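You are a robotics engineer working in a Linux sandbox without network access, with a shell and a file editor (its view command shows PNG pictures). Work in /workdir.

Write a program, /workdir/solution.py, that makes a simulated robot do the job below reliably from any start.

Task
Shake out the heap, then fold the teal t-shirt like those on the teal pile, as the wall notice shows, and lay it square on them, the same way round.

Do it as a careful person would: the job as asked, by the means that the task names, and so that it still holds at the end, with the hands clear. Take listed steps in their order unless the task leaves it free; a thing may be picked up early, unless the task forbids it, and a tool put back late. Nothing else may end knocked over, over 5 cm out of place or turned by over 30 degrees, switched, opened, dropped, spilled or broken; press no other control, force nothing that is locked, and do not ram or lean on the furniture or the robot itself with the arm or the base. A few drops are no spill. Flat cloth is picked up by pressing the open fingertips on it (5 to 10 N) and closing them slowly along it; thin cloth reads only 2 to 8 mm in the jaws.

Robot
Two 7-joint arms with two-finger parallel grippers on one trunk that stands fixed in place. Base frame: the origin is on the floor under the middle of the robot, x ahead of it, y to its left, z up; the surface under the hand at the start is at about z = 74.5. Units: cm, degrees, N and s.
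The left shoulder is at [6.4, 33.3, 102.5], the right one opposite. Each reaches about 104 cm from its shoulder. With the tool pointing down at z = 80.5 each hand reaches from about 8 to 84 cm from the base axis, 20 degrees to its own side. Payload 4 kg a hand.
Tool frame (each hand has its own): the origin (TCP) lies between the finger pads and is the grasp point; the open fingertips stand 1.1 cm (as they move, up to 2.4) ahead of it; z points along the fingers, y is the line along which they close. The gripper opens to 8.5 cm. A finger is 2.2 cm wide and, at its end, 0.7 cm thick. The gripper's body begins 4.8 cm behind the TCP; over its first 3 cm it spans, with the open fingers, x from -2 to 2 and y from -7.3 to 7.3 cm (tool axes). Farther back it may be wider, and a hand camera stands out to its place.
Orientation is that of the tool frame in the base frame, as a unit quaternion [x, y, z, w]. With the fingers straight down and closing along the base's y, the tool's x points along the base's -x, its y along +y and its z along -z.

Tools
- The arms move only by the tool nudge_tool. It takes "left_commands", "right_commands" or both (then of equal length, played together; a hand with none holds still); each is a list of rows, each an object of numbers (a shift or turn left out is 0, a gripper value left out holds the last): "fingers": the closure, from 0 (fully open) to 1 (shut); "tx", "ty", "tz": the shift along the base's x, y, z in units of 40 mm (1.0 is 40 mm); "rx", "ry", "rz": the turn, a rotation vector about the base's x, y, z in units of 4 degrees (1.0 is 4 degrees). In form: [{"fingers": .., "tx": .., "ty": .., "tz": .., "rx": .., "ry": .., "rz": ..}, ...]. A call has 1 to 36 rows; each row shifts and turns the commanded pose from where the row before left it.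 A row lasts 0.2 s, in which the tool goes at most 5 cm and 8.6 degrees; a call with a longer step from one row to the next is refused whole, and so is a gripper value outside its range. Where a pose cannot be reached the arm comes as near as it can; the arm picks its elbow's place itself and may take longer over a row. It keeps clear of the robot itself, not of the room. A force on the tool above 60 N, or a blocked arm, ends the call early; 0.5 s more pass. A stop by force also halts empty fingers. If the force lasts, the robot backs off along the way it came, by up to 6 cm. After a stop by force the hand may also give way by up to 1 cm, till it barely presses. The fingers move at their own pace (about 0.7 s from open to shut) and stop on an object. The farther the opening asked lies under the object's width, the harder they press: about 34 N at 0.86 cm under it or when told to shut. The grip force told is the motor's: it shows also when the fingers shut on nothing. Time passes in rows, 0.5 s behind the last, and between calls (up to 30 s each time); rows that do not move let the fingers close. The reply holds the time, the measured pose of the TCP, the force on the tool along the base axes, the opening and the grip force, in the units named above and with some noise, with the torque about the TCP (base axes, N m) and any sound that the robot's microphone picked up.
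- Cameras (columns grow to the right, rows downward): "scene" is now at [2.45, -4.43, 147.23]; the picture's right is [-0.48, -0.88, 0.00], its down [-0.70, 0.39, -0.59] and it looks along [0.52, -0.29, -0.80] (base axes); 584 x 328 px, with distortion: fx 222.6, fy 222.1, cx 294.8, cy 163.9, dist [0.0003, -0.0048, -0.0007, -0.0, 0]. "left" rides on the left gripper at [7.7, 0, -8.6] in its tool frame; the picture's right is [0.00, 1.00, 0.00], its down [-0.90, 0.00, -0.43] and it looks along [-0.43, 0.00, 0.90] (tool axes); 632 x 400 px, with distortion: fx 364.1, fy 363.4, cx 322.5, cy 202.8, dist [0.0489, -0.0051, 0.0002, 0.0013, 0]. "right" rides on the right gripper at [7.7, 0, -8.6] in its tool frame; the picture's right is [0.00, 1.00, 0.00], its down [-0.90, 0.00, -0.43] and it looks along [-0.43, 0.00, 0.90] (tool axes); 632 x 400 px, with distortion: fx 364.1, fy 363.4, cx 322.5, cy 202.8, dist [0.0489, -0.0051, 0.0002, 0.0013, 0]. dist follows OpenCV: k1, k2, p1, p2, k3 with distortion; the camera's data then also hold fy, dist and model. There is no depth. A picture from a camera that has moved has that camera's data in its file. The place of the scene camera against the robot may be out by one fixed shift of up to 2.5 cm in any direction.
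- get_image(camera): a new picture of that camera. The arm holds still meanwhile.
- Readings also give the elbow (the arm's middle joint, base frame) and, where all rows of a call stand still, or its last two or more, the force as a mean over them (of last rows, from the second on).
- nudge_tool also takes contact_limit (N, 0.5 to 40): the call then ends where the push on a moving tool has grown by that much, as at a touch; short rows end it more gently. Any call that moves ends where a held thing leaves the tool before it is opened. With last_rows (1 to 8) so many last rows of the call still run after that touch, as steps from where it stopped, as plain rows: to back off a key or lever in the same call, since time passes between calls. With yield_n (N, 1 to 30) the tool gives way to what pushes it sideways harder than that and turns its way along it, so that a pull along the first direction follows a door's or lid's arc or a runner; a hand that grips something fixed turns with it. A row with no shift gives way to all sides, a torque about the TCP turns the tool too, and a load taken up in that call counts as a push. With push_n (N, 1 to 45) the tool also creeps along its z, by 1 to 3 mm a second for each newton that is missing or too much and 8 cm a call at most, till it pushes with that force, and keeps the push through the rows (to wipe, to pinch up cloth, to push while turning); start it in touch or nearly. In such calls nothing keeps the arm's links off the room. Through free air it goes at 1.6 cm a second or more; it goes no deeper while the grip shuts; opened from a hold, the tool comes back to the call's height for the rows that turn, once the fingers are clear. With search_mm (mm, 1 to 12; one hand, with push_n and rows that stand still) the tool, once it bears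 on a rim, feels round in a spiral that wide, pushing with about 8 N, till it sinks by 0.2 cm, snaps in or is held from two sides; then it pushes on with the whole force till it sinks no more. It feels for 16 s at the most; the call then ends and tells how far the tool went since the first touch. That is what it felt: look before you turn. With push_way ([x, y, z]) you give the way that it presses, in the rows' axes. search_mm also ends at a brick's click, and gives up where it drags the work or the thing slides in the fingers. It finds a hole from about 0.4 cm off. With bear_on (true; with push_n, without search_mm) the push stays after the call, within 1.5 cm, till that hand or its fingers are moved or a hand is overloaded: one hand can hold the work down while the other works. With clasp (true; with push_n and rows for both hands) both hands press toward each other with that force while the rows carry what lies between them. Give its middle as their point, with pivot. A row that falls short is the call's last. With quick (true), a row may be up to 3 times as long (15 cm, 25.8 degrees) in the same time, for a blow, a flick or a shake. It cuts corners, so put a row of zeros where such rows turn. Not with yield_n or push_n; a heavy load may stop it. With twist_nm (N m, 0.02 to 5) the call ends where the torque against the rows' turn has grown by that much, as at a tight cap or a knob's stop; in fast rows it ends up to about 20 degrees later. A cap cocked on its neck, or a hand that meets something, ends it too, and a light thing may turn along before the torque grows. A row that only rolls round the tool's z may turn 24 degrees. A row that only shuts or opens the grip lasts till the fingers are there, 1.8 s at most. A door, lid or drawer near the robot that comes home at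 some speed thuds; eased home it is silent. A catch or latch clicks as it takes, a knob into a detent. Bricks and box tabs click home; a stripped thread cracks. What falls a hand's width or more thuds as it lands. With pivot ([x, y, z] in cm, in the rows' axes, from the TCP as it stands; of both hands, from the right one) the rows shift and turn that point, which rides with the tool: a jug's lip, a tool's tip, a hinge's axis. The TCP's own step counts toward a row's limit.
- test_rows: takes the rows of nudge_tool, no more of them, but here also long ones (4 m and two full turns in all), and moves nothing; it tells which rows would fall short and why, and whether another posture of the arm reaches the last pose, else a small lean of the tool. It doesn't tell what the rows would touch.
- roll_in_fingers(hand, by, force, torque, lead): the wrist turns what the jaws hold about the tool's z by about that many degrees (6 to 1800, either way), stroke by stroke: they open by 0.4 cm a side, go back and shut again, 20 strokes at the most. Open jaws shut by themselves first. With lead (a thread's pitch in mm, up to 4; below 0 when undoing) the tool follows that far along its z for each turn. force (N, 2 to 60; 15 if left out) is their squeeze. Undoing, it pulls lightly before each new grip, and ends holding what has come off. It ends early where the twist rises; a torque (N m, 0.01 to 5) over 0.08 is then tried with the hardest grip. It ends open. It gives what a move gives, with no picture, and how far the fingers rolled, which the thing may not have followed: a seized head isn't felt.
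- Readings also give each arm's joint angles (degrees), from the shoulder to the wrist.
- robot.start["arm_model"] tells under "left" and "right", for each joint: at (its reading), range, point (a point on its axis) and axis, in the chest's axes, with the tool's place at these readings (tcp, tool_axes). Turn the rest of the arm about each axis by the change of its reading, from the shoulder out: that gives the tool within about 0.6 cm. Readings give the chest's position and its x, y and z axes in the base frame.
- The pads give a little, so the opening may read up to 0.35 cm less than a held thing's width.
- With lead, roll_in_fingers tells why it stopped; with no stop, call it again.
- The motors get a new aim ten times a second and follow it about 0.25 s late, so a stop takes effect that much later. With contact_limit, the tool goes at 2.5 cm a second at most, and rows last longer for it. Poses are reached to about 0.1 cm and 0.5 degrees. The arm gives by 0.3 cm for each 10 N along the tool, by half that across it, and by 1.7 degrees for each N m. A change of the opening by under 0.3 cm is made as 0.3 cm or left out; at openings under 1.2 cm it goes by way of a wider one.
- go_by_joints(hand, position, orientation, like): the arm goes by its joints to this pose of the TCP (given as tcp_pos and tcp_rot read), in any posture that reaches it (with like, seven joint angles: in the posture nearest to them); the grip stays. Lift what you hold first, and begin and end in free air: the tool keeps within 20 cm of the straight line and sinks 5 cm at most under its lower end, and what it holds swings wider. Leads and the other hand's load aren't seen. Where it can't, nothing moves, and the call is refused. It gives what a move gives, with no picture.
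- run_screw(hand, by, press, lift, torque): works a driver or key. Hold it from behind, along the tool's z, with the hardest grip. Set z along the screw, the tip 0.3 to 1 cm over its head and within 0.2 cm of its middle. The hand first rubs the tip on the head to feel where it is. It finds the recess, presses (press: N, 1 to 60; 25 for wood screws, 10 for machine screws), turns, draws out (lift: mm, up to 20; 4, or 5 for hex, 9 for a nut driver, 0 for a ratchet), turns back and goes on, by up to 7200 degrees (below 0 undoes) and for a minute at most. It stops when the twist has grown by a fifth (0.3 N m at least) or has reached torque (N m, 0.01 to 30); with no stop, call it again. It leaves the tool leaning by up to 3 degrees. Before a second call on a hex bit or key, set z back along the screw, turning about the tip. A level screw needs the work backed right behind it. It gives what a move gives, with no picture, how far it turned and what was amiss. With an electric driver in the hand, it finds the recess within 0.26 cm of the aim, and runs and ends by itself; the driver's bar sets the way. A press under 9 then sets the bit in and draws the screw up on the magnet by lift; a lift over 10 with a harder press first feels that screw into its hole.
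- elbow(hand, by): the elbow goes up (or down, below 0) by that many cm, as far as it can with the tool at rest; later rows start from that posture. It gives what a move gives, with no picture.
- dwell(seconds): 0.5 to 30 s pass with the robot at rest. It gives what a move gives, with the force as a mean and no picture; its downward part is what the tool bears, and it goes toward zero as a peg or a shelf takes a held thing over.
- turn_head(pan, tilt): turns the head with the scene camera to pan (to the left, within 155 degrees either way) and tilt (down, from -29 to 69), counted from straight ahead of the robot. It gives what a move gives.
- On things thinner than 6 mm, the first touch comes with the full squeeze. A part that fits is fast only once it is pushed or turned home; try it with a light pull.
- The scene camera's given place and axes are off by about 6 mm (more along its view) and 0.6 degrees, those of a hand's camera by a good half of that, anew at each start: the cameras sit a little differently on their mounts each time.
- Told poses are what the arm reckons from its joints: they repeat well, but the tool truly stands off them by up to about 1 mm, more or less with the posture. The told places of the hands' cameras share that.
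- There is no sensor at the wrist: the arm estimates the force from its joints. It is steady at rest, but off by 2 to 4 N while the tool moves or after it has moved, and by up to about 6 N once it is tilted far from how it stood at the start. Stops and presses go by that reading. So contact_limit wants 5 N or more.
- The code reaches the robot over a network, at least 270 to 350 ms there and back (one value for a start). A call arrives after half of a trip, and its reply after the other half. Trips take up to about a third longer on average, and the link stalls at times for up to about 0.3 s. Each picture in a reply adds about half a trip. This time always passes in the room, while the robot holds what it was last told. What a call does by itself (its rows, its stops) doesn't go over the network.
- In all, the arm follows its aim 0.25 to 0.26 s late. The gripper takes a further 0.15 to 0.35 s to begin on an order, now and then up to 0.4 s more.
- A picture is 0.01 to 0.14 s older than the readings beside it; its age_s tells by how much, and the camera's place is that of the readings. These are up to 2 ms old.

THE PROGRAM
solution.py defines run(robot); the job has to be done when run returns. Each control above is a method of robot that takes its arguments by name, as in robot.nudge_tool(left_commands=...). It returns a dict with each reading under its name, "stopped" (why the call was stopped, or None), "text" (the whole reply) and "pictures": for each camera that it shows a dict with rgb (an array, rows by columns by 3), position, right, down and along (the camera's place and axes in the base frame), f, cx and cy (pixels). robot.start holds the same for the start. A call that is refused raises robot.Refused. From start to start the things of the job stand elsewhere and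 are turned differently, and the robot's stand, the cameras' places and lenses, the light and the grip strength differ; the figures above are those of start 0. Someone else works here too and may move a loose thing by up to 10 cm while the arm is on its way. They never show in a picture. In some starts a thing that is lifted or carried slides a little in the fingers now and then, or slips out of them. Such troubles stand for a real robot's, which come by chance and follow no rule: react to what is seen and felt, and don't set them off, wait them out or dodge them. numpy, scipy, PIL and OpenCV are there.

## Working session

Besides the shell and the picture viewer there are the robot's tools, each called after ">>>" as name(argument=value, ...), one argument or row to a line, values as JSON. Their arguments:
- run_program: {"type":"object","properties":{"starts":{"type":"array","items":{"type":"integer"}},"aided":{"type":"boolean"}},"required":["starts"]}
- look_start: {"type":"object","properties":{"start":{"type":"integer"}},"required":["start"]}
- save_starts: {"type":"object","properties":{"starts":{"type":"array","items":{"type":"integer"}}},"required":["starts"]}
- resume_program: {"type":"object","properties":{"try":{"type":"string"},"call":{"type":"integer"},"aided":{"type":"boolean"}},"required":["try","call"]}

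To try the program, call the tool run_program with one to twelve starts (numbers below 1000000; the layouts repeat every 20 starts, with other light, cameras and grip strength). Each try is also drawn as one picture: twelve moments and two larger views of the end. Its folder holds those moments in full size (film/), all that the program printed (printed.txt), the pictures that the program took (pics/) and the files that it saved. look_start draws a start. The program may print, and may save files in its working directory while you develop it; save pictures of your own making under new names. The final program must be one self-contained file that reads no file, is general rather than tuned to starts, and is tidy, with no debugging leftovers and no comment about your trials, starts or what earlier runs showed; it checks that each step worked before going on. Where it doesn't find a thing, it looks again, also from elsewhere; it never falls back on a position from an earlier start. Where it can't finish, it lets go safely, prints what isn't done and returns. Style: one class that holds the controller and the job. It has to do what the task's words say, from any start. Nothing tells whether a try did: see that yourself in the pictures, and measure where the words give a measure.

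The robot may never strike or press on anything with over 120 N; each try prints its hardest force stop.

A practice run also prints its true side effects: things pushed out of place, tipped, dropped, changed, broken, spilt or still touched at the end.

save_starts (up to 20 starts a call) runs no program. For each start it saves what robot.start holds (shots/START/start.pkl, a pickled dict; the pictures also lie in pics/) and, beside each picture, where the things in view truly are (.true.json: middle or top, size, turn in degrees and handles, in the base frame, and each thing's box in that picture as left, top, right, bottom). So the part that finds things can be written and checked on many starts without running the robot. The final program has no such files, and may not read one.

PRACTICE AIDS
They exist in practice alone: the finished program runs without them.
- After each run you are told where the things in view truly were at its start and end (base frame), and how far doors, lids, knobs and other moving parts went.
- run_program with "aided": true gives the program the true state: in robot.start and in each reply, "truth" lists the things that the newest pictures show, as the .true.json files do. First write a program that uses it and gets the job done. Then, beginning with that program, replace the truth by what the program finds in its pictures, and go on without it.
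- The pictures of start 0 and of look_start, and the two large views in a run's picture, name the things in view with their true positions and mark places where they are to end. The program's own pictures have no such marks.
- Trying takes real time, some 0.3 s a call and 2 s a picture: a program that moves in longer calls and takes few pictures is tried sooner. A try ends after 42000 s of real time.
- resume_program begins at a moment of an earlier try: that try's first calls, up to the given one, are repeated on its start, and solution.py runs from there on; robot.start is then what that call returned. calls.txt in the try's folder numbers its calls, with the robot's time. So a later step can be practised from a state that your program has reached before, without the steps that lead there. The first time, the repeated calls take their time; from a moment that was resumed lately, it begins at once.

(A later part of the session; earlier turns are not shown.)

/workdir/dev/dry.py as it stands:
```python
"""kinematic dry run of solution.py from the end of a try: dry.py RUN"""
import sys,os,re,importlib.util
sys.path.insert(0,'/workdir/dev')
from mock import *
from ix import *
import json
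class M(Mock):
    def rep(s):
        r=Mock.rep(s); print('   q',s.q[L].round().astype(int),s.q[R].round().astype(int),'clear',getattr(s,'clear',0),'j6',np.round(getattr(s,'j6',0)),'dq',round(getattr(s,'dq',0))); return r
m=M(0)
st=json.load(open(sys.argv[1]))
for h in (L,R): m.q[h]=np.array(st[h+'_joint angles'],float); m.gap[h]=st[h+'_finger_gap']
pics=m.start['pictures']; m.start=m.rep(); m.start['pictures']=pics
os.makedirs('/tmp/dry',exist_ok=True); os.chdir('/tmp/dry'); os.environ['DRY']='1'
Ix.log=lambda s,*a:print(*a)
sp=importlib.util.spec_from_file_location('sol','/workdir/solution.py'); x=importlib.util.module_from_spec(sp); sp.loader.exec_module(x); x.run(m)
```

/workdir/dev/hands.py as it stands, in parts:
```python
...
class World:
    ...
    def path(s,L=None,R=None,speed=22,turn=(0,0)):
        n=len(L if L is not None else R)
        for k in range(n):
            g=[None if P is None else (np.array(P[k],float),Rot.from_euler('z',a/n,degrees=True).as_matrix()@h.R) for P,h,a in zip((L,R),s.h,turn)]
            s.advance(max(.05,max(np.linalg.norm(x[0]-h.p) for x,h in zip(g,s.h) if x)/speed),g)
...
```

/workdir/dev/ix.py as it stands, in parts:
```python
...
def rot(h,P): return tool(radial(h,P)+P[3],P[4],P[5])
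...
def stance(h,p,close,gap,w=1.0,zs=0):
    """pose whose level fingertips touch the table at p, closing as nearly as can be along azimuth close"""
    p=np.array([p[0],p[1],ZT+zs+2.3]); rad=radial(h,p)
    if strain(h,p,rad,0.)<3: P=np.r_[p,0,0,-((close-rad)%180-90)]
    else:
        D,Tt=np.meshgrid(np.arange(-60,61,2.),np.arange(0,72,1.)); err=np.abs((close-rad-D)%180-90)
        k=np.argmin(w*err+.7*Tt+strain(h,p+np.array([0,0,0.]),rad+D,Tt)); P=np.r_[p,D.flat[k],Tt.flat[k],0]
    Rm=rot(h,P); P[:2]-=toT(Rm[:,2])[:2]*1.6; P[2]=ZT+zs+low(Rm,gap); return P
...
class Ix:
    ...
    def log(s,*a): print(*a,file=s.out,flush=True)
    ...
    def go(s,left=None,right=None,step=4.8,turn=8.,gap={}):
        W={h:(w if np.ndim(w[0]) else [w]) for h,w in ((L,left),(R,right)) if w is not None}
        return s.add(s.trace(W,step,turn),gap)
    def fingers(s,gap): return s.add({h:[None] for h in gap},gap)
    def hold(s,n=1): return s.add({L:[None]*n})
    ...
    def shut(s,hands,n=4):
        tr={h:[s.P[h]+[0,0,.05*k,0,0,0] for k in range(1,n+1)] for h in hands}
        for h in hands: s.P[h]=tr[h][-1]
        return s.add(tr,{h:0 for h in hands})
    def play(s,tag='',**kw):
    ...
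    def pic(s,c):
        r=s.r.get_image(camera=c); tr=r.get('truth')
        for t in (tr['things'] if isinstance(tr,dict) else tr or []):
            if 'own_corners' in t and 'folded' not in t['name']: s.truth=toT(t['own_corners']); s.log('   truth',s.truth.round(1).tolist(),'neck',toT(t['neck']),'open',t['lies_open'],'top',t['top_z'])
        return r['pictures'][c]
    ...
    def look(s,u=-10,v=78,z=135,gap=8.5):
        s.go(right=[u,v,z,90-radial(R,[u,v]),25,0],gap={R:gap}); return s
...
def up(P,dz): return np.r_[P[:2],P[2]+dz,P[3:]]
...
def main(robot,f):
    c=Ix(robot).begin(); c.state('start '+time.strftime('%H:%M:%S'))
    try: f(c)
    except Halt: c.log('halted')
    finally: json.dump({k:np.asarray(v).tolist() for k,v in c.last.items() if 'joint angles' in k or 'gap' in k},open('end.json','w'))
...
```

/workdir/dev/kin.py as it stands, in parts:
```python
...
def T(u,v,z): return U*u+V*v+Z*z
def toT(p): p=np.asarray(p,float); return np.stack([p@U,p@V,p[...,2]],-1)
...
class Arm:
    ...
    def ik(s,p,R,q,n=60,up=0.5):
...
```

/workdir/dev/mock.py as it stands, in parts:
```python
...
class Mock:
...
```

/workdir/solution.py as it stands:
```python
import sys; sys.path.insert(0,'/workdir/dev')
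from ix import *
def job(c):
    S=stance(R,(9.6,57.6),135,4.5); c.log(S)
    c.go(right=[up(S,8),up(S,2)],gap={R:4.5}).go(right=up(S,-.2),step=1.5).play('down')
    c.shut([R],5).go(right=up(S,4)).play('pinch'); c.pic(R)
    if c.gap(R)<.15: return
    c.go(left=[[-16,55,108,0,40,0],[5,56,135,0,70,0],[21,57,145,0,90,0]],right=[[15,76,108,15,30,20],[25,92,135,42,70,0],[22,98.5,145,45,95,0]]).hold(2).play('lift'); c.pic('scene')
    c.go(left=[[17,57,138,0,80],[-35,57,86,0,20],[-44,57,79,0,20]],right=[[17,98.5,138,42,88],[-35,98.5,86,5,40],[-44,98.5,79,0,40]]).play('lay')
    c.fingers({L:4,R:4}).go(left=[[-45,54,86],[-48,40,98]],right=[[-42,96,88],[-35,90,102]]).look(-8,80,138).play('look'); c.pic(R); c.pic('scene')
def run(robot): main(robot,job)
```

```bash
cd /workdir/dev && cat kin.py geo.py mock.py tv.py && sed -n 1,200p lib.py | grep -n "def tealness" -A12; cat ../runs/010_start0/calls.txt | cut -c1-200; cat ../runs/010_start0/log.txt | cut -c1-260
```

```text
import numpy as np, pickle
from scipy.spatial.transform import Rotation as Rot
V=np.array([.70711,-.70711,0]);U=np.array([-.70711,-.70711,0]);Z=np.array([0,0,1.])
def T(u,v,z): return U*u+V*v+Z*z
def toT(p): p=np.asarray(p,float); return np.stack([p@U,p@V,p[...,2]],-1)
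def frame(z,x):
    z=np.array(z,float); z/=np.linalg.norm(z); x=np.array(x,float); x=x-z*(x@z); x/=np.linalg.norm(x)
    return np.array([x,np.cross(z,x),z]).T
def tool(az,tilt,roll=0):
    """fingers lean by tilt toward table azimuth az (0 = +u, 90 = +v); camera on top"""
    a,t=np.radians([az,tilt]); h=U*np.cos(a)+V*np.sin(a)
    R=frame(h*np.sin(t)-Z*np.cos(t),h*np.cos(t)+Z*np.sin(t))
    return R@Rot.from_rotvec([0,0,np.radians(roll)]).as_matrix()
def rod(a,t):
    K=np.array([[0,-a[2],a[1]],[a[2],0,-a[0]],[-a[1],a[0],0]]); return np.eye(3)+np.sin(t)*K+(1-np.cos(t))*K@K
class Arm:
    def __init__(s,start,h):
        m=start['arm_model'][h]; c=np.array(start['chest position'])
        s.q0=np.array(m['at']); s.lim=np.array(m['range']); s.P=np.array(m['point'])+c; s.A=np.array(m['axis']); s.A/=np.linalg.norm(s.A,axis=1)[:,None]
        s.tcp=np.array(m['tcp'])+c; s.R=np.array(m['tool_axes']).T; s.sh=s.P[1]
    def fk(s,q):
        R=np.eye(3); t=np.zeros(3); P=[];A=[]
        for p,a,d in zip(s.P,s.A,np.radians(q-s.q0)):
            P.append(R@p+t); A.append(R@a); r=rod(a,d); t=t+R@(p-r@p); R=R@r
        return R@s.tcp+t,R@s.R,np.array(P),np.array(A)
    def ik(s,p,R,q,n=60,up=0.5):
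        q=np.array(q,float)
        for i in range(n):
            p1,R1,P,A=s.fk(q)
            e=np.r_[p-p1,30*Rot.from_matrix(R@R1.T).as_rotvec()]
            J=np.r_[np.cross(A,p1-P).T,30*A.T]
            Ji=J.T@np.linalg.inv(J@J.T+4*np.eye(6))
            g=np.zeros(7); g[:3]=np.cross(A[:3],P[3]-P[:3])[:,2]*0.01*up*(i<n-10)
            d=Ji@e+g-Ji@(J@g); d*=min(1,.3/np.abs(d).max())
            q=np.clip(q+np.degrees(d),s.lim[:,0],s.lim[:,1])
        p1,R1,P,A=s.fk(q)
        return q,np.linalg.norm(p-p1),np.degrees(np.linalg.norm(Rot.from_matrix(R@R1.T).as_rotvec())),P
def links(arm,q):
    p,R,P,_=arm.fk(q); s=np.linspace(0,1,12)[:,None]
    return np.vstack([P[1]+(P[3]-P[1])*s,P[3]+(P[5]-P[3])*s,P[5]+(p-R[:,2]*5-P[5])*s])
def clearance(arms,ql,qr):
    a,b=links(arms['left'],ql),links(arms['right'],qr); d=np.linalg.norm(a[:,None]-b,axis=2); i,j=np.unravel_index(d.argmin(),d.shape)
    return round(float(d.min()),1),round(i/12,1),round(j/12,1)
import numpy as np, cv2, json, pickle
def load(path):
    p=json.load(open(path.replace('.png','.json')))
    for k in ('position','right','down','along','dist'): p[k]=np.array(p[k],float)
    p['rgb']=cv2.imread(path)[...,::-1].copy()
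    return p
def K(p): return np.array([[p['f'],0,p['cx']],[0,p['fy'],p['cy']],[0,0,1.]])
def Rm(p): return np.array([p['right'],p['down'],p['along']])
def project(p,P):
    P=np.asarray(P,float); q=(P-p['position'])@Rm(p).T
    z=np.maximum(q[...,2],1e-3); x=q[...,0]/z; y=q[...,1]/z
    k1,k2,p1,p2,k3=p['dist']; r2=np.minimum(x*x+y*y,4); g=1+k1*r2+k2*r2*r2+k3*r2**3
    return np.stack([p['f']*(x*g+2*p1*x*y+p2*(r2+2*x*x))+p['cx'],p['fy']*(y*g+p1*(r2+2*y*y)+2*p2*x*y)+p['cy']],-1)
def rays(p,uv):
    n=cv2.undistortPoints(np.asarray(uv,float).reshape(-1,1,2),K(p),p['dist']).reshape(-1,2)
    d=np.c_[n,np.ones(len(n))]@Rm(p); return d/np.linalg.norm(d,axis=1)[:,None]
def hit(p,uv,z):
    d=rays(p,uv); return p['position']+d*((z-p['position'][2])/d[:,2])[:,None]
def ortho(p,z,x0,x1,y0,y1,s=4):
    X,Y=np.meshgrid(np.arange(x1,x0,-1/s),np.arange(y1,y0,-1/s),indexing='ij')
    uv=project(p,np.stack([X,Y,0*X+z],-1)).astype(np.float32)
    return cv2.remap(p['rgb'],uv[...,0],uv[...,1],cv2.INTER_LINEAR)
import sys,os,importlib.util,pickle
sys.path.insert(0,'/workdir/dev')
from kin import *
class Mock:
    class Refused(Exception): pass
    def __init__(s,n):
        s.start=pickle.load(open(f'/workdir/shots/{n%20}/start.pkl','rb')); s.arm={h:Arm(s.start,h) for h in('left','right')}
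        s.q={h:s.arm[h].q0.copy() for h in s.arm}; s.t=0; s.gap={h:8.5 for h in s.arm}; s.note=''
    def rep(s):
        r={'t':s.t,'stopped':None,'text':s.note,'pictures':{}}; s.note=''; s.t+=.4
        for h,a in s.arm.items():
            p,R,P,_=a.fk(s.q[h]); r.update({h+'_tcp_pos':p,h+'_tcp_rot':Rot.from_matrix(R).as_quat(),h+'_ft_force':np.zeros(3),h+'_finger_gap':s.gap[h],h+'_joint angles':s.q[h],h+'_elbow':P[3]})
        return r
    def nudge_tool(s,left_commands=None,right_commands=None,quick=False,**kw):
        C={h:r for h,r in (('left',left_commands),('right',right_commands)) if r}; n=len(next(iter(C.values()))); assert n<=36; cur={h:s.arm[h].fk(s.q[h])[:2] for h in C}; s.clear=(99,); s.j6=[999,-999]; s.dq=0
        for i in range(n):
            for h in C:
                r=C[h][i]; p,R=cur[h]
                d=4*np.array([r.get(k,0) for k in('tx','ty','tz')]); w=4*np.array([r.get(k,0) for k in('rx','ry','rz')]); k=3 if quick else 1
                if np.linalg.norm(d)>5*k or np.linalg.norm(w)>8.6*k: raise s.Refused(f'long row {h} {i} {d} {w}')
                p=p+d; R=Rot.from_rotvec(np.radians(w)).as_matrix()@R; cur[h]=p,R; q0=s.q[h]
                s.q[h],e,er,_=s.arm[h].ik(p,R,s.q[h],n=12,up=0); s.dq=max(s.dq,np.abs(s.q[h]-q0).max()); s.j6=[min(s.j6[0],s.q[h][5]),max(s.j6[1],s.q[h][5])]
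                if e>.5 or er>2: s.note+=f'{h} out of reach row {i} {e:.1f} {er:.1f}\n'
                if 'fingers' in r: s.gap[h]=max(.4,8.5*(1-r['fingers']))
            s.clear=min(s.clear,(*map(float,clearance(s.arm,s.q['left'],s.q['right'])),i))
            if s.note: break
        s.t+=.2*n+.5; return s.rep()
    def go_by_joints(s,hand,position,orientation,like=None):
        s.q[hand],e,er,_=s.arm[hand].ik(np.array(position),Rot.from_quat(orientation).as_matrix(),like); assert e<.3; s.t+=3; return s.rep()
    def turn_head(s,pan,tilt): s.t+=1.5; return s.rep()
    def dwell(s,seconds): s.t+=seconds; return s.rep()
    def get_image(s,camera): s.t+=.5; return {'pictures':{camera:s.start['pictures']['scene']}}
if __name__=='__main__':
    os.environ['START']=sys.argv[1]
    sp=importlib.util.spec_from_file_location('sol','/workdir/solution.py'); m=importlib.util.module_from_spec(sp); sp.loader.exec_module(m); m.run(Mock(int(sys.argv[1])))
    if os.path.exists('/workdir/dev/batch.t0'): os.remove('/workdir/dev/batch.t0')
"""tv.py RUN [filters]: log, raw pictures and top views -> o.png"""
import sys,glob,os
sys.path.insert(0,'/workdir/dev')
from kin import *; from geo import *
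run=glob.glob('/workdir/runs/'+sys.argv[1]+'*')[0]
if os.path.exists(run+'/log.txt') and 'q' not in os.environ: print(open(run+'/log.txt').read())
if os.path.exists(run+'/calls.txt'): print(open(run+'/calls.txt').read().strip().split('\n')[-1])
fs=sorted(glob.glob(run+'/pics/*.png')); print([os.path.basename(f)[:-4] for f in fs]); ims=[]
box=eval(os.environ.get('box','-65,61,42,122')); s=632/(box[1]-box[0]); z=float(os.environ.get('z',74.8))
for a in sys.argv[2:] or [os.path.basename(f)[:3] for f in fs]:
    t=a.startswith('t'); f=[f for f in fs if os.path.basename(f).startswith(a.lstrip('t').zfill(3))][0]; p=load(f); b=np.zeros((400,632,3),np.uint8)
    if t:
        vv,uu=np.meshgrid(box[3]-np.arange(400)/s,box[0]+np.arange(632)/s,indexing='ij'); uv=project(p,uu[...,None]*U+vv[...,None]*V+z*Z).astype(np.float32)
        b=cv2.remap(p['rgb'][...,::-1],uv[...,0],uv[...,1],cv2.INTER_CUBIC)
        for u in range(-70,130,10):
            x=int(round((u-box[0])*s)); cv2.putText(b,str(u),(x-8,396),0,.33,(0,255,255),1)
            for v in range(30,130,10): cv2.circle(b,(x,int(round((box[3]-v)*s))),1,(0,255,255),-1)
        for v in range(30,130,10): cv2.putText(b,str(v),(2,int((box[3]-v)*s)+3),0,.33,(0,255,255),1)
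    else: b[:p['rgb'].shape[0],:p['rgb'].shape[1]]=p['rgb'][...,::-1]
    b=np.clip(b*1.25,0,255).astype(np.uint8); cv2.putText(b,a+os.path.basename(f)[3:-4],(30,14),0,.5,(0,255,255),1); ims.append(b)
if ims:
    c=min(2,len(ims)); ims+=[ims[0]*0]*(-len(ims)%c); cv2.imwrite('/workdir/dev/o.png',np.vstack([np.hstack(ims[i:i+c]) for i in range(0,len(ims),c)]))
113:def tealness(rgb):
114-    b=cv2.GaussianBlur(rgb.astype(np.float32),(0,0),.8); t=np.log((b[...,1]+b[...,2])/2+6)-np.log(b[...,0]+6)
115-    return t
116-def top(p,img=None):
117-    uv=project(p,GP).astype(np.float32); return cv2.remap(p['rgb'] if img is None else img,uv[...,0],uv[...,1],cv2.INTER_LINEAR)
118-def shirt_pts(p,umax=46):
119-    t=tealness(p['rgb']); m=top(p,(t>np.percentile(t,35)+.25).astype(np.float32))>.5
120-    m&=(GU<umax)&(GV<121); m=ndi.binary_opening(m,iterations=1)
121-    lab,n=ndi.label(ndi.binary_dilation(m,iterations=4)); k=np.argmax(np.bincount(lab[m],minlength=n+1))
122-    m=ndi.binary_fill_holes(m&(lab==k)); return np.c_[GU[m],GV[m]]
123-def tip(P,d,depth=4):
124-    d=np.array(d,float)/np.linalg.norm(d); s=P@d; e=P[np.argmax(s)]
125-    return P[np.linalg.norm(P-e,axis=1)<depth].mean(0)
1 1.5 s turn_head
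2 6.3 s nudge_tool
3 6.7 s get_image
4 11.4 s nudge_tool
5 11.8 s get_image
6 13.9 s nudge_tool
7 22.6 s nudge_tool
8 28.9 s nudge_tool
9 36.2 s nudge_tool
10 36.6 s get_image
11 43.8 s nudge_tool
12 44.2 s get_image
13 47.7 s nudge_tool
14 48.1 s get_image
15 62.0 s nudge_tool
16 62.4 s get_image
17 68.6 s nudge_tool
18 69.0 s get_image
19 74.3 s nudge_tool
20 79.4 s nudge_tool
21 79.8 s get_image
22 80.4 s get_image
[48.1|0] start L[-21.   76.3  82.8] F[-1  2  2] g6.53 R[41.8 72.1 80. ] F[ 1 -1  0] g0.79
   ! taken
[-18.   72.3  76.5   6.   47.    0. ]
[62.0|447] pinch(11) L[-17.8  72.2  79.9] F[0 1 2] g0.55 R[41.8 72.1 80. ] F[ 1 -1  0] g0.79
   ! stops so far: 1
   truth [[-18.0, 72.6, 79.3], [2.2, 75.0, 75.9], [39.2, 71.0, 77.7], [-9.5, 68.4, 74.6]] neck [21.5 66.2 75.5] open 0.26 top 82.8
[68.6|604] lift(22) L[-25.1  54.  135.9] F[0 1 2] g0.55 R[-17.8 102.  136. ] F[-5  1  0] g0.79
   ! stops so far: 1
   truth [[-25.2, 54.5, 135.3], [-19.8, 79.8, 99.7], [-19.4, 102.0, 133.0], [-22.8, 77.0, 87.0]] neck [-19.8 103.9 111.5] open 0.15 top 139.6
[74.3|751] lay(17) L[24.5 54.1 81.3] F[0 1 0] g0.53 R[ 33.9 101.9  78.9] F[-1 -1  1] g0.79
   ! left hand out of reach, approached as far as the arm can: row 17 (row 17: the arm would meet the other arm; short by 3.3 cm and 2.0 degrees)
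   ! stops so far: 1
[79.4|845] look(17) L[24.4 54.  81.2] F[-1  1  0] g0.53 R[  0.1  76.  132. ] F[-2  1  1] g8.47
   ! stops so far: 1
   truth [[24.5, 54.4, 80.5], [0.1, 80.0, 74.6], [33.3, 99.9, 76.1], [-15.4, 79.6, 74.6]] neck [ 12.2 104.8  74.7] open 0.4 top 82.0
   truth [[24.5, 54.4, 80.5], [0.1, 80.0, 74.6], [33.3, 99.9, 76.1], [-15.4, 79.6, 74.6]] neck [ 12.2 104.8  74.7] open 0.4 top 82.0
```

```bash
cd /workdir/dev && ls ../runs/010_start0/pics ../runs/012_start0/pics ../runs/013_start0/pics ../runs/013_start0 ../runs/013_start0/film | tr '\n' ' '; python3 - <<'E'
import cv2,numpy as np,glob
fs=['010_start0/pics/033_right','012_start0/pics/045_right','013_start0/pics/056_right']
ims=[cv2.imread(f'/workdir/runs/{f}.png') for f in fs]
ims.append(cv2.resize(cv2.imread('/workdir/start0/pics/000_scene.png'),(632,400)))
cv2.imwrite('o.png',np.vstack([np.hstack(ims[:2]),np.hstack(ims[2:])]))
E
```

```text
../runs/010_start0/pics: 022_left.json 022_left.png 025_left.json 025_left.png 028_scene.json 028_scene.png 033_right.json 033_right.png 034_scene.json 034_scene.png  ../runs/012_start0/pics: 038_right.json 038_right.png 041_scene.json 041_scene.png 045_right.json 045_right.png  ../runs/013_start0: calls.txt end.json film film.png log.txt pics printed.txt solution.py  ../runs/013_start0/film: 00_74s.png 01_79s.png 02_85s.png 03_93s.png 04_99s.png 05_108s.png 06_108s.png 07_117s.png 08_117s.png 09_129s.png 10_130s.png 11_130s.png  ../runs/013_start0/pics: 049_right.json 049_right.png 052_scene.json 052_scene.png 056_right.json 056_right.png 057_scene.json 057_scene.png 
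```

View /workdir/dev/o.png

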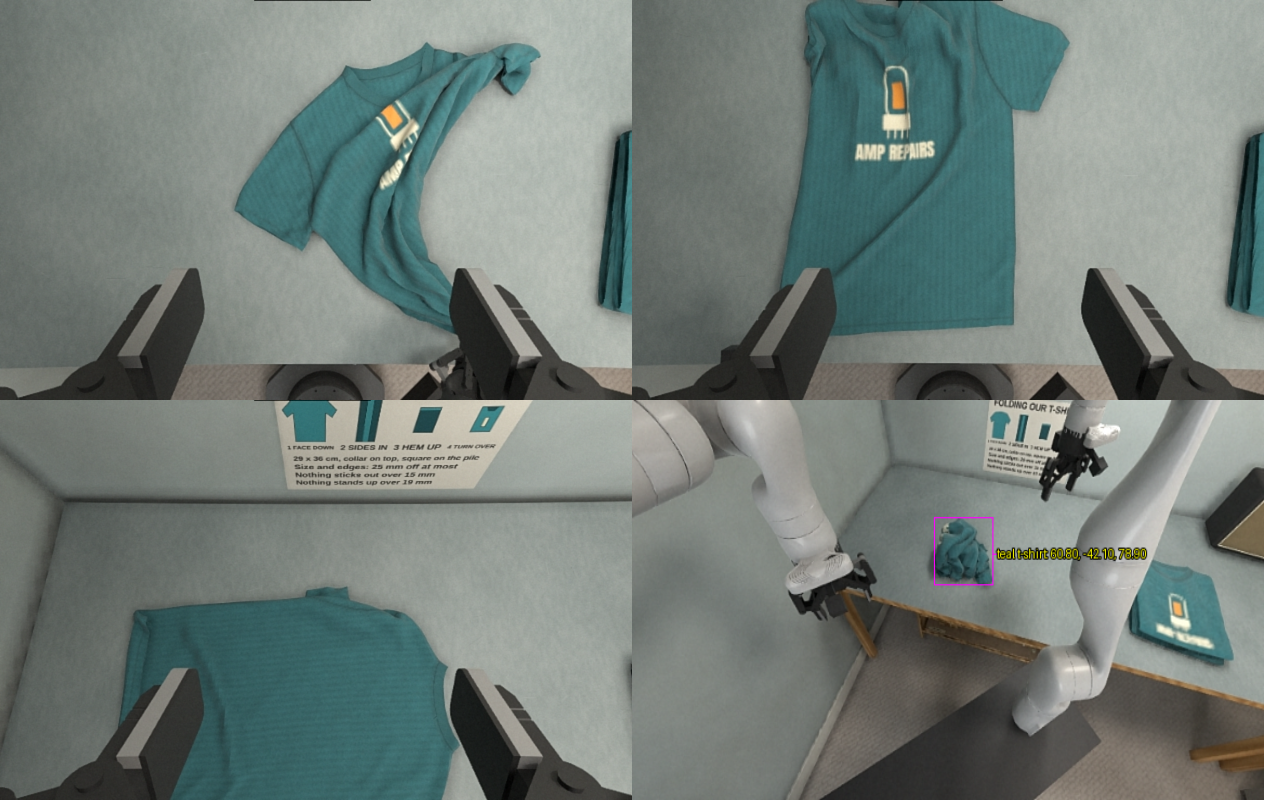

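```bash
cd /workdir/dev && cat ../runs/013_start0/calls.txt | tail -15; box=-60,50,45,115 python3 tv.py 013 t56 t57 57 52 | cut -c1-250; cat ../runs/013_start0/printed.txt | head -20
```

```text
22 88.4 s nudge_tool
23 88.8 s get_image
24 93.5 s nudge_tool
25 93.8 s get_image
26 99.1 s nudge_tool
27 103.9 s nudge_tool
28 107.8 s nudge_tool
29 110.1 s nudge_tool
30 110.5 s get_image
31 116.6 s nudge_tool
32 117.0 s get_image
33 122.9 s nudge_tool
34 128.6 s nudge_tool
35 129.0 s get_image
36 129.6 s get_image
[103.9|0] start 10:33:59 L[-30.9  53.   79. ] F[0 0 2] g0.53 q59,61,37,68,-47,45,29 R[  0.1  76.  132. ] F[-2  1  1] g8.47 q-8,20,18,36,2,101,-19
[ 9.6 57.6 76.7  0.   0.  63.6]
[107.8|116] down(15) L[-30.9  53.   79. ] F[0 0 2] g0.53 q59,61,37,67,-47,45,29 R[ 9.5 57.7 76.8] F[ 0  1 12] g4.60 q-19,33,12,131,-21,18,-41
[110.1|183] pinch(6) L[-30.9  53.   79. ] F[0 1 1] g0.53 q59,61,37,67,-47,45,29 R[ 9.7 57.4 80.3] F[0 1 0] g0.36 q-14,27,17,130,-18,25,-44
   truth [[-31.1, 53.0, 78.1], [9.8, 57.3, 78.2], [19.6, 110.2, 74.8], [-17.5, 103.4, 74.9]] neck [-13.4 112.9  74.7] open 0.75 top 80.1
[116.6|386] lift(21) L[ 20.9  57.  145. ] F[-1  4  2] g0.55 q84,44,27,30,-51,14,30 R[ 22.   98.5 144.9] F[-5  1  1] g0.36 q-75,33,-8,46,-84,67,80
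   truth [[21.1, 57.8, 144.9], [20.6, 100.2, 145.2], [21.4, 104.4, 92.7], [25.4, 59.0, 93.4]] neck [20.6 81.  82. ] open 0.1 top 147.2
[122.9|566] lay(20) L[-43.9  57.1  79. ] F[0 2 2] g0.53 q46,68,40,48,-46,54,21 R[-44.   98.5  79.1] F[-4  1  0] g0.36 q3,81,29,29,-47,24,21
[128.6|641] look(17) L[-48.1  40.   98.1] F[1 1 2] g4.04 q53,38,48,80,-38,57,27 R[ -8.   80.  137.9] F[-3  1  2] g8.52 q16,26,59,30,-13,91,-19
   truth [[-46.7, 56.1, 75.1], [-44.3, 100.2, 76.2], [-6.2, 103.5, 74.6], [4.5, 52.0, 77.3]] neck [16.1 82.5 74.7] open 0.84 top 78.1
   truth [[-46.7, 56.1, 75.1], [-44.3, 100.2, 76.2], [-6.2, 103.5, 74.6], [4.5, 52.0, 77.3]] neck [16.1 82.5 74.7] open 0.84 top 78.1

36 129.6 s get_image
['049_right', '052_scene', '056_right', '057_scene']
```

View /workdir/dev/o.png

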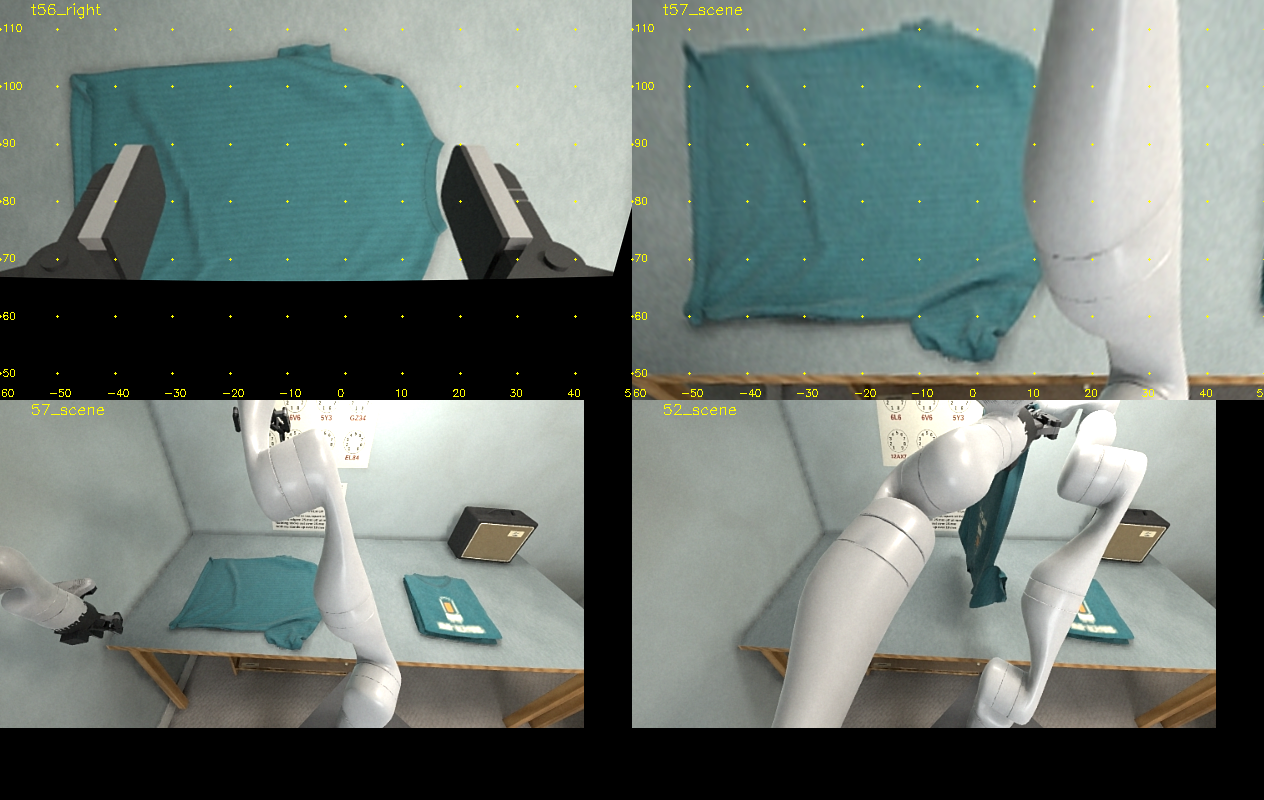

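```bash
cd /workdir/dev && box=-60,60,44,121 python3 tv.py 012 t45 t38 | cut -c1-250; cat ../runs/012_start0/solution.py; python3 -c "
import cv2,numpy as np
a=cv2.imread('o.png'); b=cv2.imread('../runs/013_start0/film/11_130s.png'); print(b.shape); b=cv2.resize(b,(a.shape[1],int(b.shape[0]*a.shape[1]/b.shape[1]))); cv2.imwrite('o.png',np.vstack([a,b]))"
```

```text
[79.4|0] start 10:00:40 L[24.4 54.  81.2] F[-1  1  0] g0.53 R[  0.1  76.1 132. ] F[-2  1  1] g8.47
[-5.  93.7 76.7  0.   0.  60.5]
[84.9|167] down(19) L[-24.8  51.9  86.1] F[0 1 0] g0.53 R[-5.  93.8 76.9] F[ 1 -1  7] g4.51
[88.4|276] pinch(2) L[-24.9  52.   86. ] F[0 1 1] g0.53 R[-4.9 93.5 80.1] F[ 0 -1  0] g0.40
   truth [[-25.0, 52.0, 85.2], [-7.1, 79.1, 74.7], [37.8, 88.8, 74.6], [-20.9, 86.0, 74.6]] neck [ 10.9 101.4  74.8] open 0.49 top 86.1
[93.5|453] lift(18) L[ 14.  53. 134.] F[0 3 0] g0.53 R[ 24.1 108.  138.1] F[-5 -1 -1] g0.36
   truth [[14.2, 53.7, 133.5], [16.1, 62.2, 91.2], [23.5, 115.7, 91.0], [14.6, 103.8, 125.5]] neck [ 21.8 116.  128.9] open 0.13 top 142.4
[99.1|644] lay(17) L[-30.9  53.   79. ] F[0 0 2] g0.53 R[-24.2 108.1  80. ] F[-2  0  1] g0.36
[103.9|768] look(15) L[-30.9  53.   79. ] F[0 0 2] g0.53 R[  0.1  76.  132. ] F[-2  1  1] g8.47
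   truth [[-31.1, 53.0, 78.2], [11.2, 56.0, 74.7], [19.4, 110.9, 74.8], [-17.5, 103.4, 74.9]] neck [-13.4 112.9  74.7] open 0.74 top 79.0

28 104.3 s get_image
['038_right', '041_scene', '045_right']
import sys; sys.path.insert(0,'/workdir/dev')
from ix import *
def job(c):
    S=stance(R,(-5,93.7),140,4.5); c.log(S)
    c.go(left=[[5,51,84,0,35,0],[-25,52,86,0,20,0]],right=[[0,80,128],[-3,88,105,0,10,30]],gap={R:4.5})
    c.go(right=[up(S,7),up(S,2)]).go(right=up(S,-.2),step=1.5).play('down')
    c.fingers({R:0}).go(right=up(S,4)).play('pinch'); c.pic(R)
    if c.gap(R)<.15: return
    c.go(left=[[-10,53,105,0,40,0],[14,53,134,0,70,0]],right=[[12,100,105,15,40,20],[24,108,138,30,90,0]]).hold(2).play('lift'); c.pic('scene')
    c.go(left=[[10,53,120,0,50],[-22,53,87,0,20],[-31,53,79,0,20]],right=[[17,108,123,25,70],[-16,108,87,5,40],[-24,108,80,0,40]]).play('lay')
    c.fingers({R:5}).go(right=[-20,104,92]).look(0,76,132).play('look'); c.pic(R)
def run(robot): main(robot,job)
(400, 640, 3)
```

View /workdir/dev/o.png

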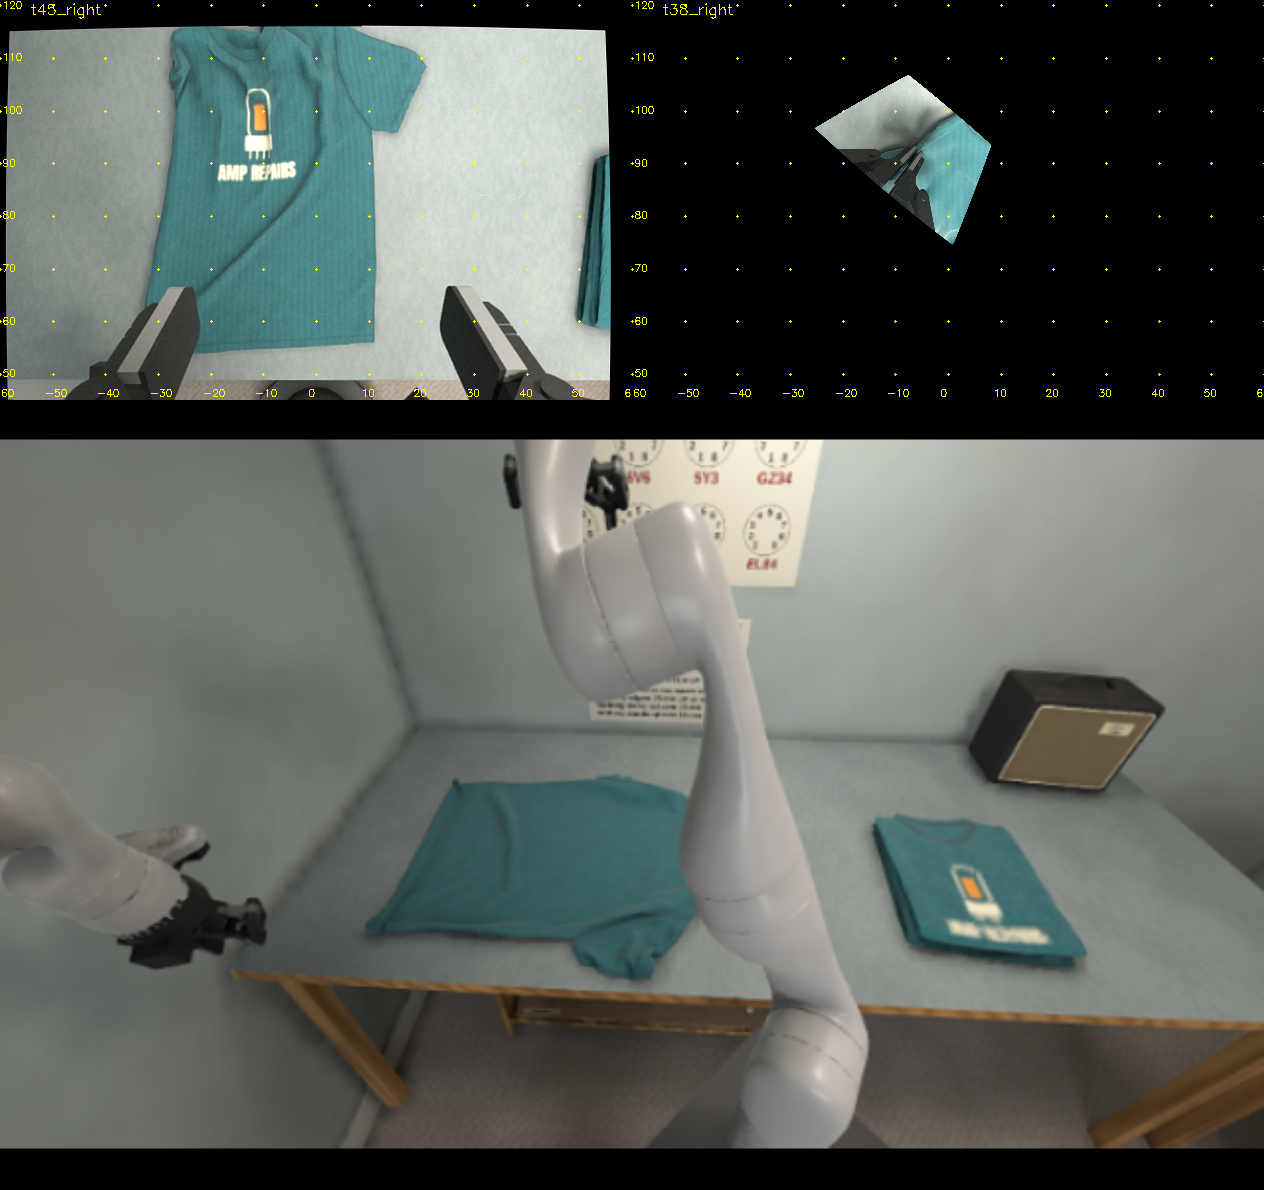

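```bash
cd /workdir && cat >> dev/ix.py <<'E'
def arc(S0,S1,h,n=4):
    """waypoints of a fold from pose S0 to S1, rising by h"""
    return [up(S0+(S1-S0)*f,h*k) for f,k in ((.12,.45),(.4,1),(.6,1),(.88,.45),(1,0))]
def same(S,p,h,zs=.8):
    """the stance S taken to table place p with the same closing direction, if it can be"""
    y=toT(rot(h,S)[:,1]); P=stance(h,p,np.degrees(np.arctan2(y[1],y[0])),0,zs=zs); P[5]+=180*np.round((S[5]+S[3]-P[5]-P[3])/180); return P
def pinch(c,S,gap=4.5,via={},deep=.2):
    c.go(**{h:via.get(h,[]) +[up(S[h],7),up(S[h],2)] for h in S},gap={h:gap for h in S}).go(**{h:up(S[h],-deep) for h in S},step=1.5).play('down')
    c.shut(list(S),5)
E
cat > solution.py <<'E'
import sys; sys.path.insert(0,'/workdir/dev')
from ix import *
def job(c):
    if c.last['t']>100 or os.environ.get('DRY_B'): return folds(c)
    c.go(left=[[-25,72,100,0,50,0],[-36,77,126,0,88,0]],right=[[35,82,102,15,30,0],[32,90,128,35,70,0]]).hold(2).play('lift'); c.pic('scene')
    c.go(left=[[-36,75,112,0,70],[-36,52,86,0,20],[-36,46,80,0,10]],right=[[32,84,113,25,45],[32,60,86,5,0],[32,54,80,0,0]]).play('lay')
    c.fingers({R:5}).go(right=[28,58,95]).look(0,74,130).play('look'); c.pic(R)
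def folds(c):
    S={L:stance(L,(-44.5,58),90,4.5),R:stance(R,(-3,54),90,4.5)}; c.log(S)
    pinch(c,S,via={L:[[-46,50,92]],R:[[-5,65,110,0,0,0]]})
    E={L:same(S[L],(-45.3,72),L),R:same(S[R],(-4.5,80.5),R)}; c.log(E)
    c.go(left=arc(S[L],E[L],5.5),right=arc(S[R],E[R],10),step=3.5).play('near'); c.pic('scene')
    c.fingers({L:3.5,R:3.5}).go(left=[up(E[L],6),[-50,45,95,0,20]],right=[up(E[R],6),[-8,84,100,-10,35,0]]).play('up'); c.pic(R); c.pic('scene')
    for a,b,h in (((-7,103.5),(-6,88),6),((-41,100.5),(-40.3,86.7),5.5)):
        S=stance(R,a,90,4.5); E=same(S,b,R); c.log(S,E); pinch(c,{R:S})
        c.go(right=arc(S,E,h),step=3.5).play('far'); c.pic(R)
        c.fingers({R:3.5}).go(right=up(E,7))
    c.look(-14,70,125).play('look'); c.pic(R); c.pic('scene')
def run(robot): main(robot,job)
E
DRY_B=1 python3 dev/dry.py runs/013_start0/end.json | cut -c1-220; python3 - <<'E'
import json,sys
sys.path.insert(0,'/workdir/dev')
from mock import *; from ix import *
m=Mock(0); o={}
for h,P,q in ((L,[-17.8,72.2,79.9,6,47,0],[59,61,37,68,-47,45,29]),(R,[41.8,72.1,80,0,0,0],[-60,40,10,110,-10,30,-100])):
    qq,e,er,_=m.arm[h].ik(T(*P[:3]),rot(h,P),q,up=0); o[h+'_joint angles']=qq.tolist(); o[h+'_finger_gap']=.5; print(qq,e,er)
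json.dump(o,open('/tmp/e010.json','w'))
E
grep -n "" runs/009_start0/log.txt | cut -c1-200 | tail -8; cat runs/010_start0/solution.py; python3 dev/dry.py /tmp/e010.json | cut -c1-220
```

```text
   q [ 53  38  48  80 -38  57  27] [ 16  26  59  30 -13  91 -19] clear 0 j6 0 dq 0
[0.0|0] start 10:59:12 L[-48.1  39.9  98. ] F[0 0 0] g4.04 q53,38,48,80,-38,57,27 R[ -7.9  80.  138. ] F[0 0 0] g8.52 q16,26,59,30,-13,91,-19
{'left': array([-43.8,  57.7,  76.9,  56. ,  29. ,   0. ]), 'right': array([ -3. ,  54. ,  76.7,   0. ,   0. , -49.2])}
   q [ 56  82  65  31 -41  67 -56] [  8  35  18 126 -29  22  79] clear (26.4, 1.8, 2.1, 15) j6 [22. 89.] dq 12
[4.5|0] down(18) L[-43.8  57.7  76.7] F[0 0 0] g4.50 q56,82,65,31,-41,67,-56 R[-3.  54.  76.5] F[0 0 0] g4.50 q8,35,18,126,-29,22,79
{'left': array([-44.5,  71. ,  77.6,  26. ,  53. ,   0. ]), 'right': array([ -4.5,  80.5,  77.7,   0. ,   0. , -65.4])}
   q [ 57  88  65  35 -41  29 -35] [ -8  54  25  77 -25  55  83] clear (26.4, 1.8, 2.1, 0) j6 [22. 67.] dq 7
[8.6|1] near(16) L[-44.5  71.   77.6] F[0 0 0] g0.40 q57,88,65,35,-41,29,-35 R[-4.5 80.5 77.7] F[0 0 0] g0.40 q-8,54,25,77,-25,55,83
   q [ 45  44  39  69 -35  57  22] [ 17  31  51  96 -38  32  20] clear (34.7, 1.1, 0.5, 3) j6 [29. 60.] dq 10
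[12.6|1] up(13) L[-50.  45.  95.] F[0 0 0] g3.50 q45,44,39,69,-35,57,22 R[ -8.  84. 100.] F[0 0 0] g3.50 q17,31,51,96,-38,32,20
[ -6.1 103.2  76.9  54.   34.    0. ] [ -6.   88.   77.7   0.    0.  130.2]
   q [ 45  44  39  69 -35  57  22] [-35  77  13  30 -49  65  83] clear (44.1, 1.2, 0.9, 0) j6 [31. 70.] dq 17
[16.7|1] down(11) L[-50.  45.  95.] F[0 0 0] g3.50 q45,44,39,69,-35,57,22 R[ -6.1 103.2  76.7] F[0 0 0] g4.50 q-35,77,13,30,-49,65,83
   q [ 45  44  39  69 -35  57  22] [  -3   70   55   55  -52   76 -105] clear (45.4, 2.3, 0.9, 27) j6 [59. 76.] dq 9
[23.2|1] far(28) L[-50.  45.  95.] F[0 0 0] g3.50 q45,44,39,69,-35,57,22 R[-6.  88.  77.7] F[0 0 0] g0.40 q-3,70,55,55,-52,76,-105
[-39.8  99.9  76.6  22.   59.    0. ] [-39.7  86.4  77.9  16.   26.    0. ]
   q [ 45  44  39  69 -35  57  22] [-16  84  -9  35 -67  24  91] clear (43.1, 1.7, 0.9, 9) j6 [24. 83.] dq 10
[30.2|1] down(28) L[-50.  45.  95.] F[0 0 0] g3.50 q45,44,39,69,-35,57,22 R[-39.8  99.9  76.4] F[0 0 0] g4.50 q-16,84,-9,35,-67,24,91
   q [ 45  44  39  69 -35  57  22] [  4  73  27  35 -42  53  35] clear (39.3, 2.7, 1.3, 11) j6 [24. 53.] dq 12
[33.5|1] far(12) L[-50.  45.  95.] F[0 0 0] g3.50 q45,44,39,69,-35,57,22 R[-39.7  86.4  77.9] F[0 0 0] g0.40 q4,73,27,35,-42,53,35
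   q [ 45  44  39  69 -35  57  22] [ 34  27  65  50 -15  93 -26] clear (35.4, 1.1, 0.9, 9) j6 [53. 93.] dq 12
[37.7|1] look(14) L[-50.  45.  95.] F[0 0 0] g3.50 q45,44,39,69,-35,57,22 R[-14.  70. 125.] F[0 0 0] g8.50 q34,27,65,50,-15,93,-26
[ 64.   77.3  40.2  40.3 -54.4  25.4  16.8] 6.029155041345696e-14 2.9649258294471426e-14
[-85.1  44.5 -21.   93.5  20.5  45.9 -16.5] 5.1728291973635394e-14 1.3955110732665385e-14
1:[43.8|0] start L[-40.   22.  105.1] F[ 0 -1  1] g8.52 R[41.9 72.1 80. ] F[ 0 -1  0] g0.79
2:   truth [[-19.6, 72.1, 76.2], [2.2, 75.0, 75.9], [39.2, 70.9, 77.6], [-9.5, 68.4, 74.6]] neck [21.5 66.2 75.5] open 0.27 top 82.8
3:tail [-20.7  78.2]
4:[-21.   76.8  76.3 -10.   64.    0. ]
5:[47.7|109] hover(9) L[-20.8  76.   81.6] F[-1  1  0] g6.53 R[41.8 72.2 80. ] F[ 1 -1  0] g0.79
6:   ! stops so far: 1
7:   ! stopped in row 9 (left hand): the arm was blocked; the commanded pose is now the measured one
8:   truth [[-19.6, 72.1, 76.2], [2.2, 75.0, 75.9], [39.2, 70.9, 77.7], [-9.5, 68.4, 74.6]] neck [21.5 66.2 75.5] open 0.26 top 82.8
import sys; sys.path.insert(0,'/workdir/dev')
from ix import *
def job(c):
    S=stance(L,(-18,73.5),0,6.5); c.log(S)
    c.go(left=[up(S,4),up(S,-.1)],step=2.5).hold().close({L:6.5}).go(left=up(S,4)).play('pinch'); c.pic(L)
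    c.go(left=[[-20,64,100,0,40,0],[-25,54,136,0,60,0]],right=[[20,82,105,0,20,0],[-18,102,136,0,60,0]]).hold(3).play('lift'); c.pic('scene')
    c.go(left=[[-17,54,124,0,50],[19,54,86,0,40],[27,54,79,0,40]],right=[[-10,102,124,0,50],[26,102,86,0,20],[34,102,79,0,20]]).play('lay')
    c.fingers({R:5}).go(right=[34,100,92]).look(0,76,132).play('look'); c.pic(R); c.pic('scene')
def run(robot): main(robot,job)
   q [ 64  77  40  40 -54  25  17] [-85  44 -21  94  21  46 -16] clear 0 j6 0 dq 0
[0.0|0] start 10:59:14 L[-17.8  72.2  79.9] F[0 0 0] g0.50 q64,77,40,40,-54,25,17 R[41.8 72.1 80. ] F[0 0 0] g0.50 q-85,44,-21,94,21,46,-16
   q [ 48  56  33  32 -63  15  36] [-123   39  -83   79   -4   33   46] clear (37.1, 1.2, 0.0, 0) j6 [15. 44.] dq 8
[3.7|0] lift(14) L[-36.  77. 126.] F[0 0 0] g0.50 q48,56,33,32,-63,15,36 R[ 32.  90. 128.] F[0 0 0] g0.50 q-123,39,-83,79,-4,33,46
   q [ 56  58  41  70 -43  56  27] [-89  28 -23 133  28  23 -28] clear (47.3, 0.9, 0.1, 12) j6 [17. 56.] dq 10
[7.7|0] lay(13) L[-36.  46.  80.] F[0 0 0] g0.50 q56,58,41,70,-43,56,27 R[32. 54. 80.] F[0 0 0] g0.50 q-89,28,-23,133,28,23,-28
   q [ 56  58  41  70 -43  56  27] [-43  21 -56  46  38 102 -38] clear (42.9, 0.9, 0.4, 8) j6 [ 23. 102.] dq 12
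[11.6|0] look(15) L[-36.  46.  80.] F[0 0 0] g0.50 q56,58,41,70,-43,56,27 R[  0.  74. 130.] F[0 0 0] g8.50 q-43,21,-56,46,38,102,-38
```

```bash
cd /workdir && sed -i 's|P\[5\]+=180\*np.round((S\[5\]+S\[3\]-P\[5\]-P\[3\])/180)|P[5]+=180*np.round((P[3]-P[5]-S[3]+S[5])/180)|' dev/ix.py && DRY_B=1 python3 dev/dry.py runs/013_start0/end.json | cut -c1-200 | grep -v "^\[.*L\["
```

```text
   q [ 53  38  48  80 -38  57  27] [ 16  26  59  30 -13  91 -19] clear 0 j6 0 dq 0
{'left': array([-43.8,  57.7,  76.9,  56. ,  29. ,   0. ]), 'right': array([ -3. ,  54. ,  76.7,   0. ,   0. , -49.2])}
   q [ 56  82  65  31 -41  67 -56] [  8  35  18 126 -29  22  79] clear (26.4, 1.8, 2.1, 15) j6 [22. 89.] dq 12
{'left': array([-44.5,  71. ,  77.6,  26. ,  53. ,   0. ]), 'right': array([ -4.5,  80.5,  77.7,   0. ,   0. , -65.4])}
   q [ 57  88  65  35 -41  29 -35] [ -8  54  25  77 -25  55  83] clear (26.4, 1.8, 2.1, 0) j6 [22. 67.] dq 7
   q [ 45  44  39  69 -35  57  22] [ 17  31  51  96 -38  32  20] clear (34.7, 1.1, 0.5, 3) j6 [29. 60.] dq 10
[ -6.1 103.2  76.9  54.   34.    0. ] [ -6.   88.   77.7   0.    0.  -49.8]
   q [ 45  44  39  69 -35  57  22] [-35  77  13  30 -49  65  83] clear (44.1, 1.2, 0.9, 0) j6 [31. 70.] dq 17
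   q [ 45  44  39  69 -35  57  22] [-11  64  30  55 -29  68  65] clear (50.9, 1.8, 0.9, 11) j6 [57. 68.] dq 11
[-39.8  99.9  76.6  22.   59.    0. ] [-39.7  86.4  77.9  16.   26.    0. ]
   q [ 45  44  39  69 -35  57  22] [-17  84 -10  35 -66  24  90] clear (46.9, 1.7, 0.9, 5) j6 [24. 76.] dq 9
   q [ 45  44  39  69 -35  57  22] [  3  73  27  35 -42  53  35] clear (39.4, 2.7, 1.3, 11) j6 [24. 53.] dq 12
   q [ 45  44  39  69 -35  57  22] [ 34  26  64  50 -14  93 -26] clear (35.6, 1.1, 0.9, 9) j6 [53. 93.] dq 12
```

>>> resume_program(
  try="013_start0",
  call=34,
  aided=true,
)

```text
start 0: the program ran to its end; ended at 169 s after 15 calls; force stops 0; side effects: none; picture: runs/014_start0/film.png
truly, at the start (base frame, cm): teal t-shirt middle [60.8, -42.1, 78.9], its own corners (two of the hem, then the upper outer ends) [[53.6, -36.0, 74.9], [62.9, -41.5, 74.7], [46.3, -45.3, 75.7], [60.2, -33.0, 74.6]], the middle of its top edge [66.3, -52.1, 75.0], 12% lying open
truly, at the end (base frame, cm): teal t-shirt middle [68.3, -46.8, 75.8], its own corners (two of the hem, then the upper outer ends) [[87.3, -24.2, 78.9], [92.1, -36.2, 77.7], [66.7, -59.8, 76.1], [55.5, -50.0, 77.5]], the middle of its top edge [47.3, -68.4, 74.7], 47% lying open
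```

>>> resume_program(
  try="010_start0",
  call=16,
  aided=true,
)

```text
start 0: the program ran to its end; ended at 77 s after 5 calls; force stops 0; side effects: shop tee is still touched; picture: runs/015_start0/film.png
truly, at the start (base frame, cm): teal t-shirt middle [60.8, -42.1, 78.9], its own corners (two of the hem, then the upper outer ends) [[53.6, -36.0, 74.9], [62.9, -41.5, 74.7], [46.3, -45.3, 75.7], [60.2, -33.0, 74.6]], the middle of its top edge [66.3, -52.1, 75.0], 12% lying open
truly, at the end (base frame, cm): teal t-shirt middle [42.6, -44.7, 75.5], its own corners (two of the hem, then the upper outer ends) [[58.0, -6.9, 79.2], [54.9, -47.5, 74.6], [14.6, -62.9, 76.0], [67.1, -53.8, 74.6]], the middle of its top edge [35.0, -68.7, 74.7], 52% lying open
```

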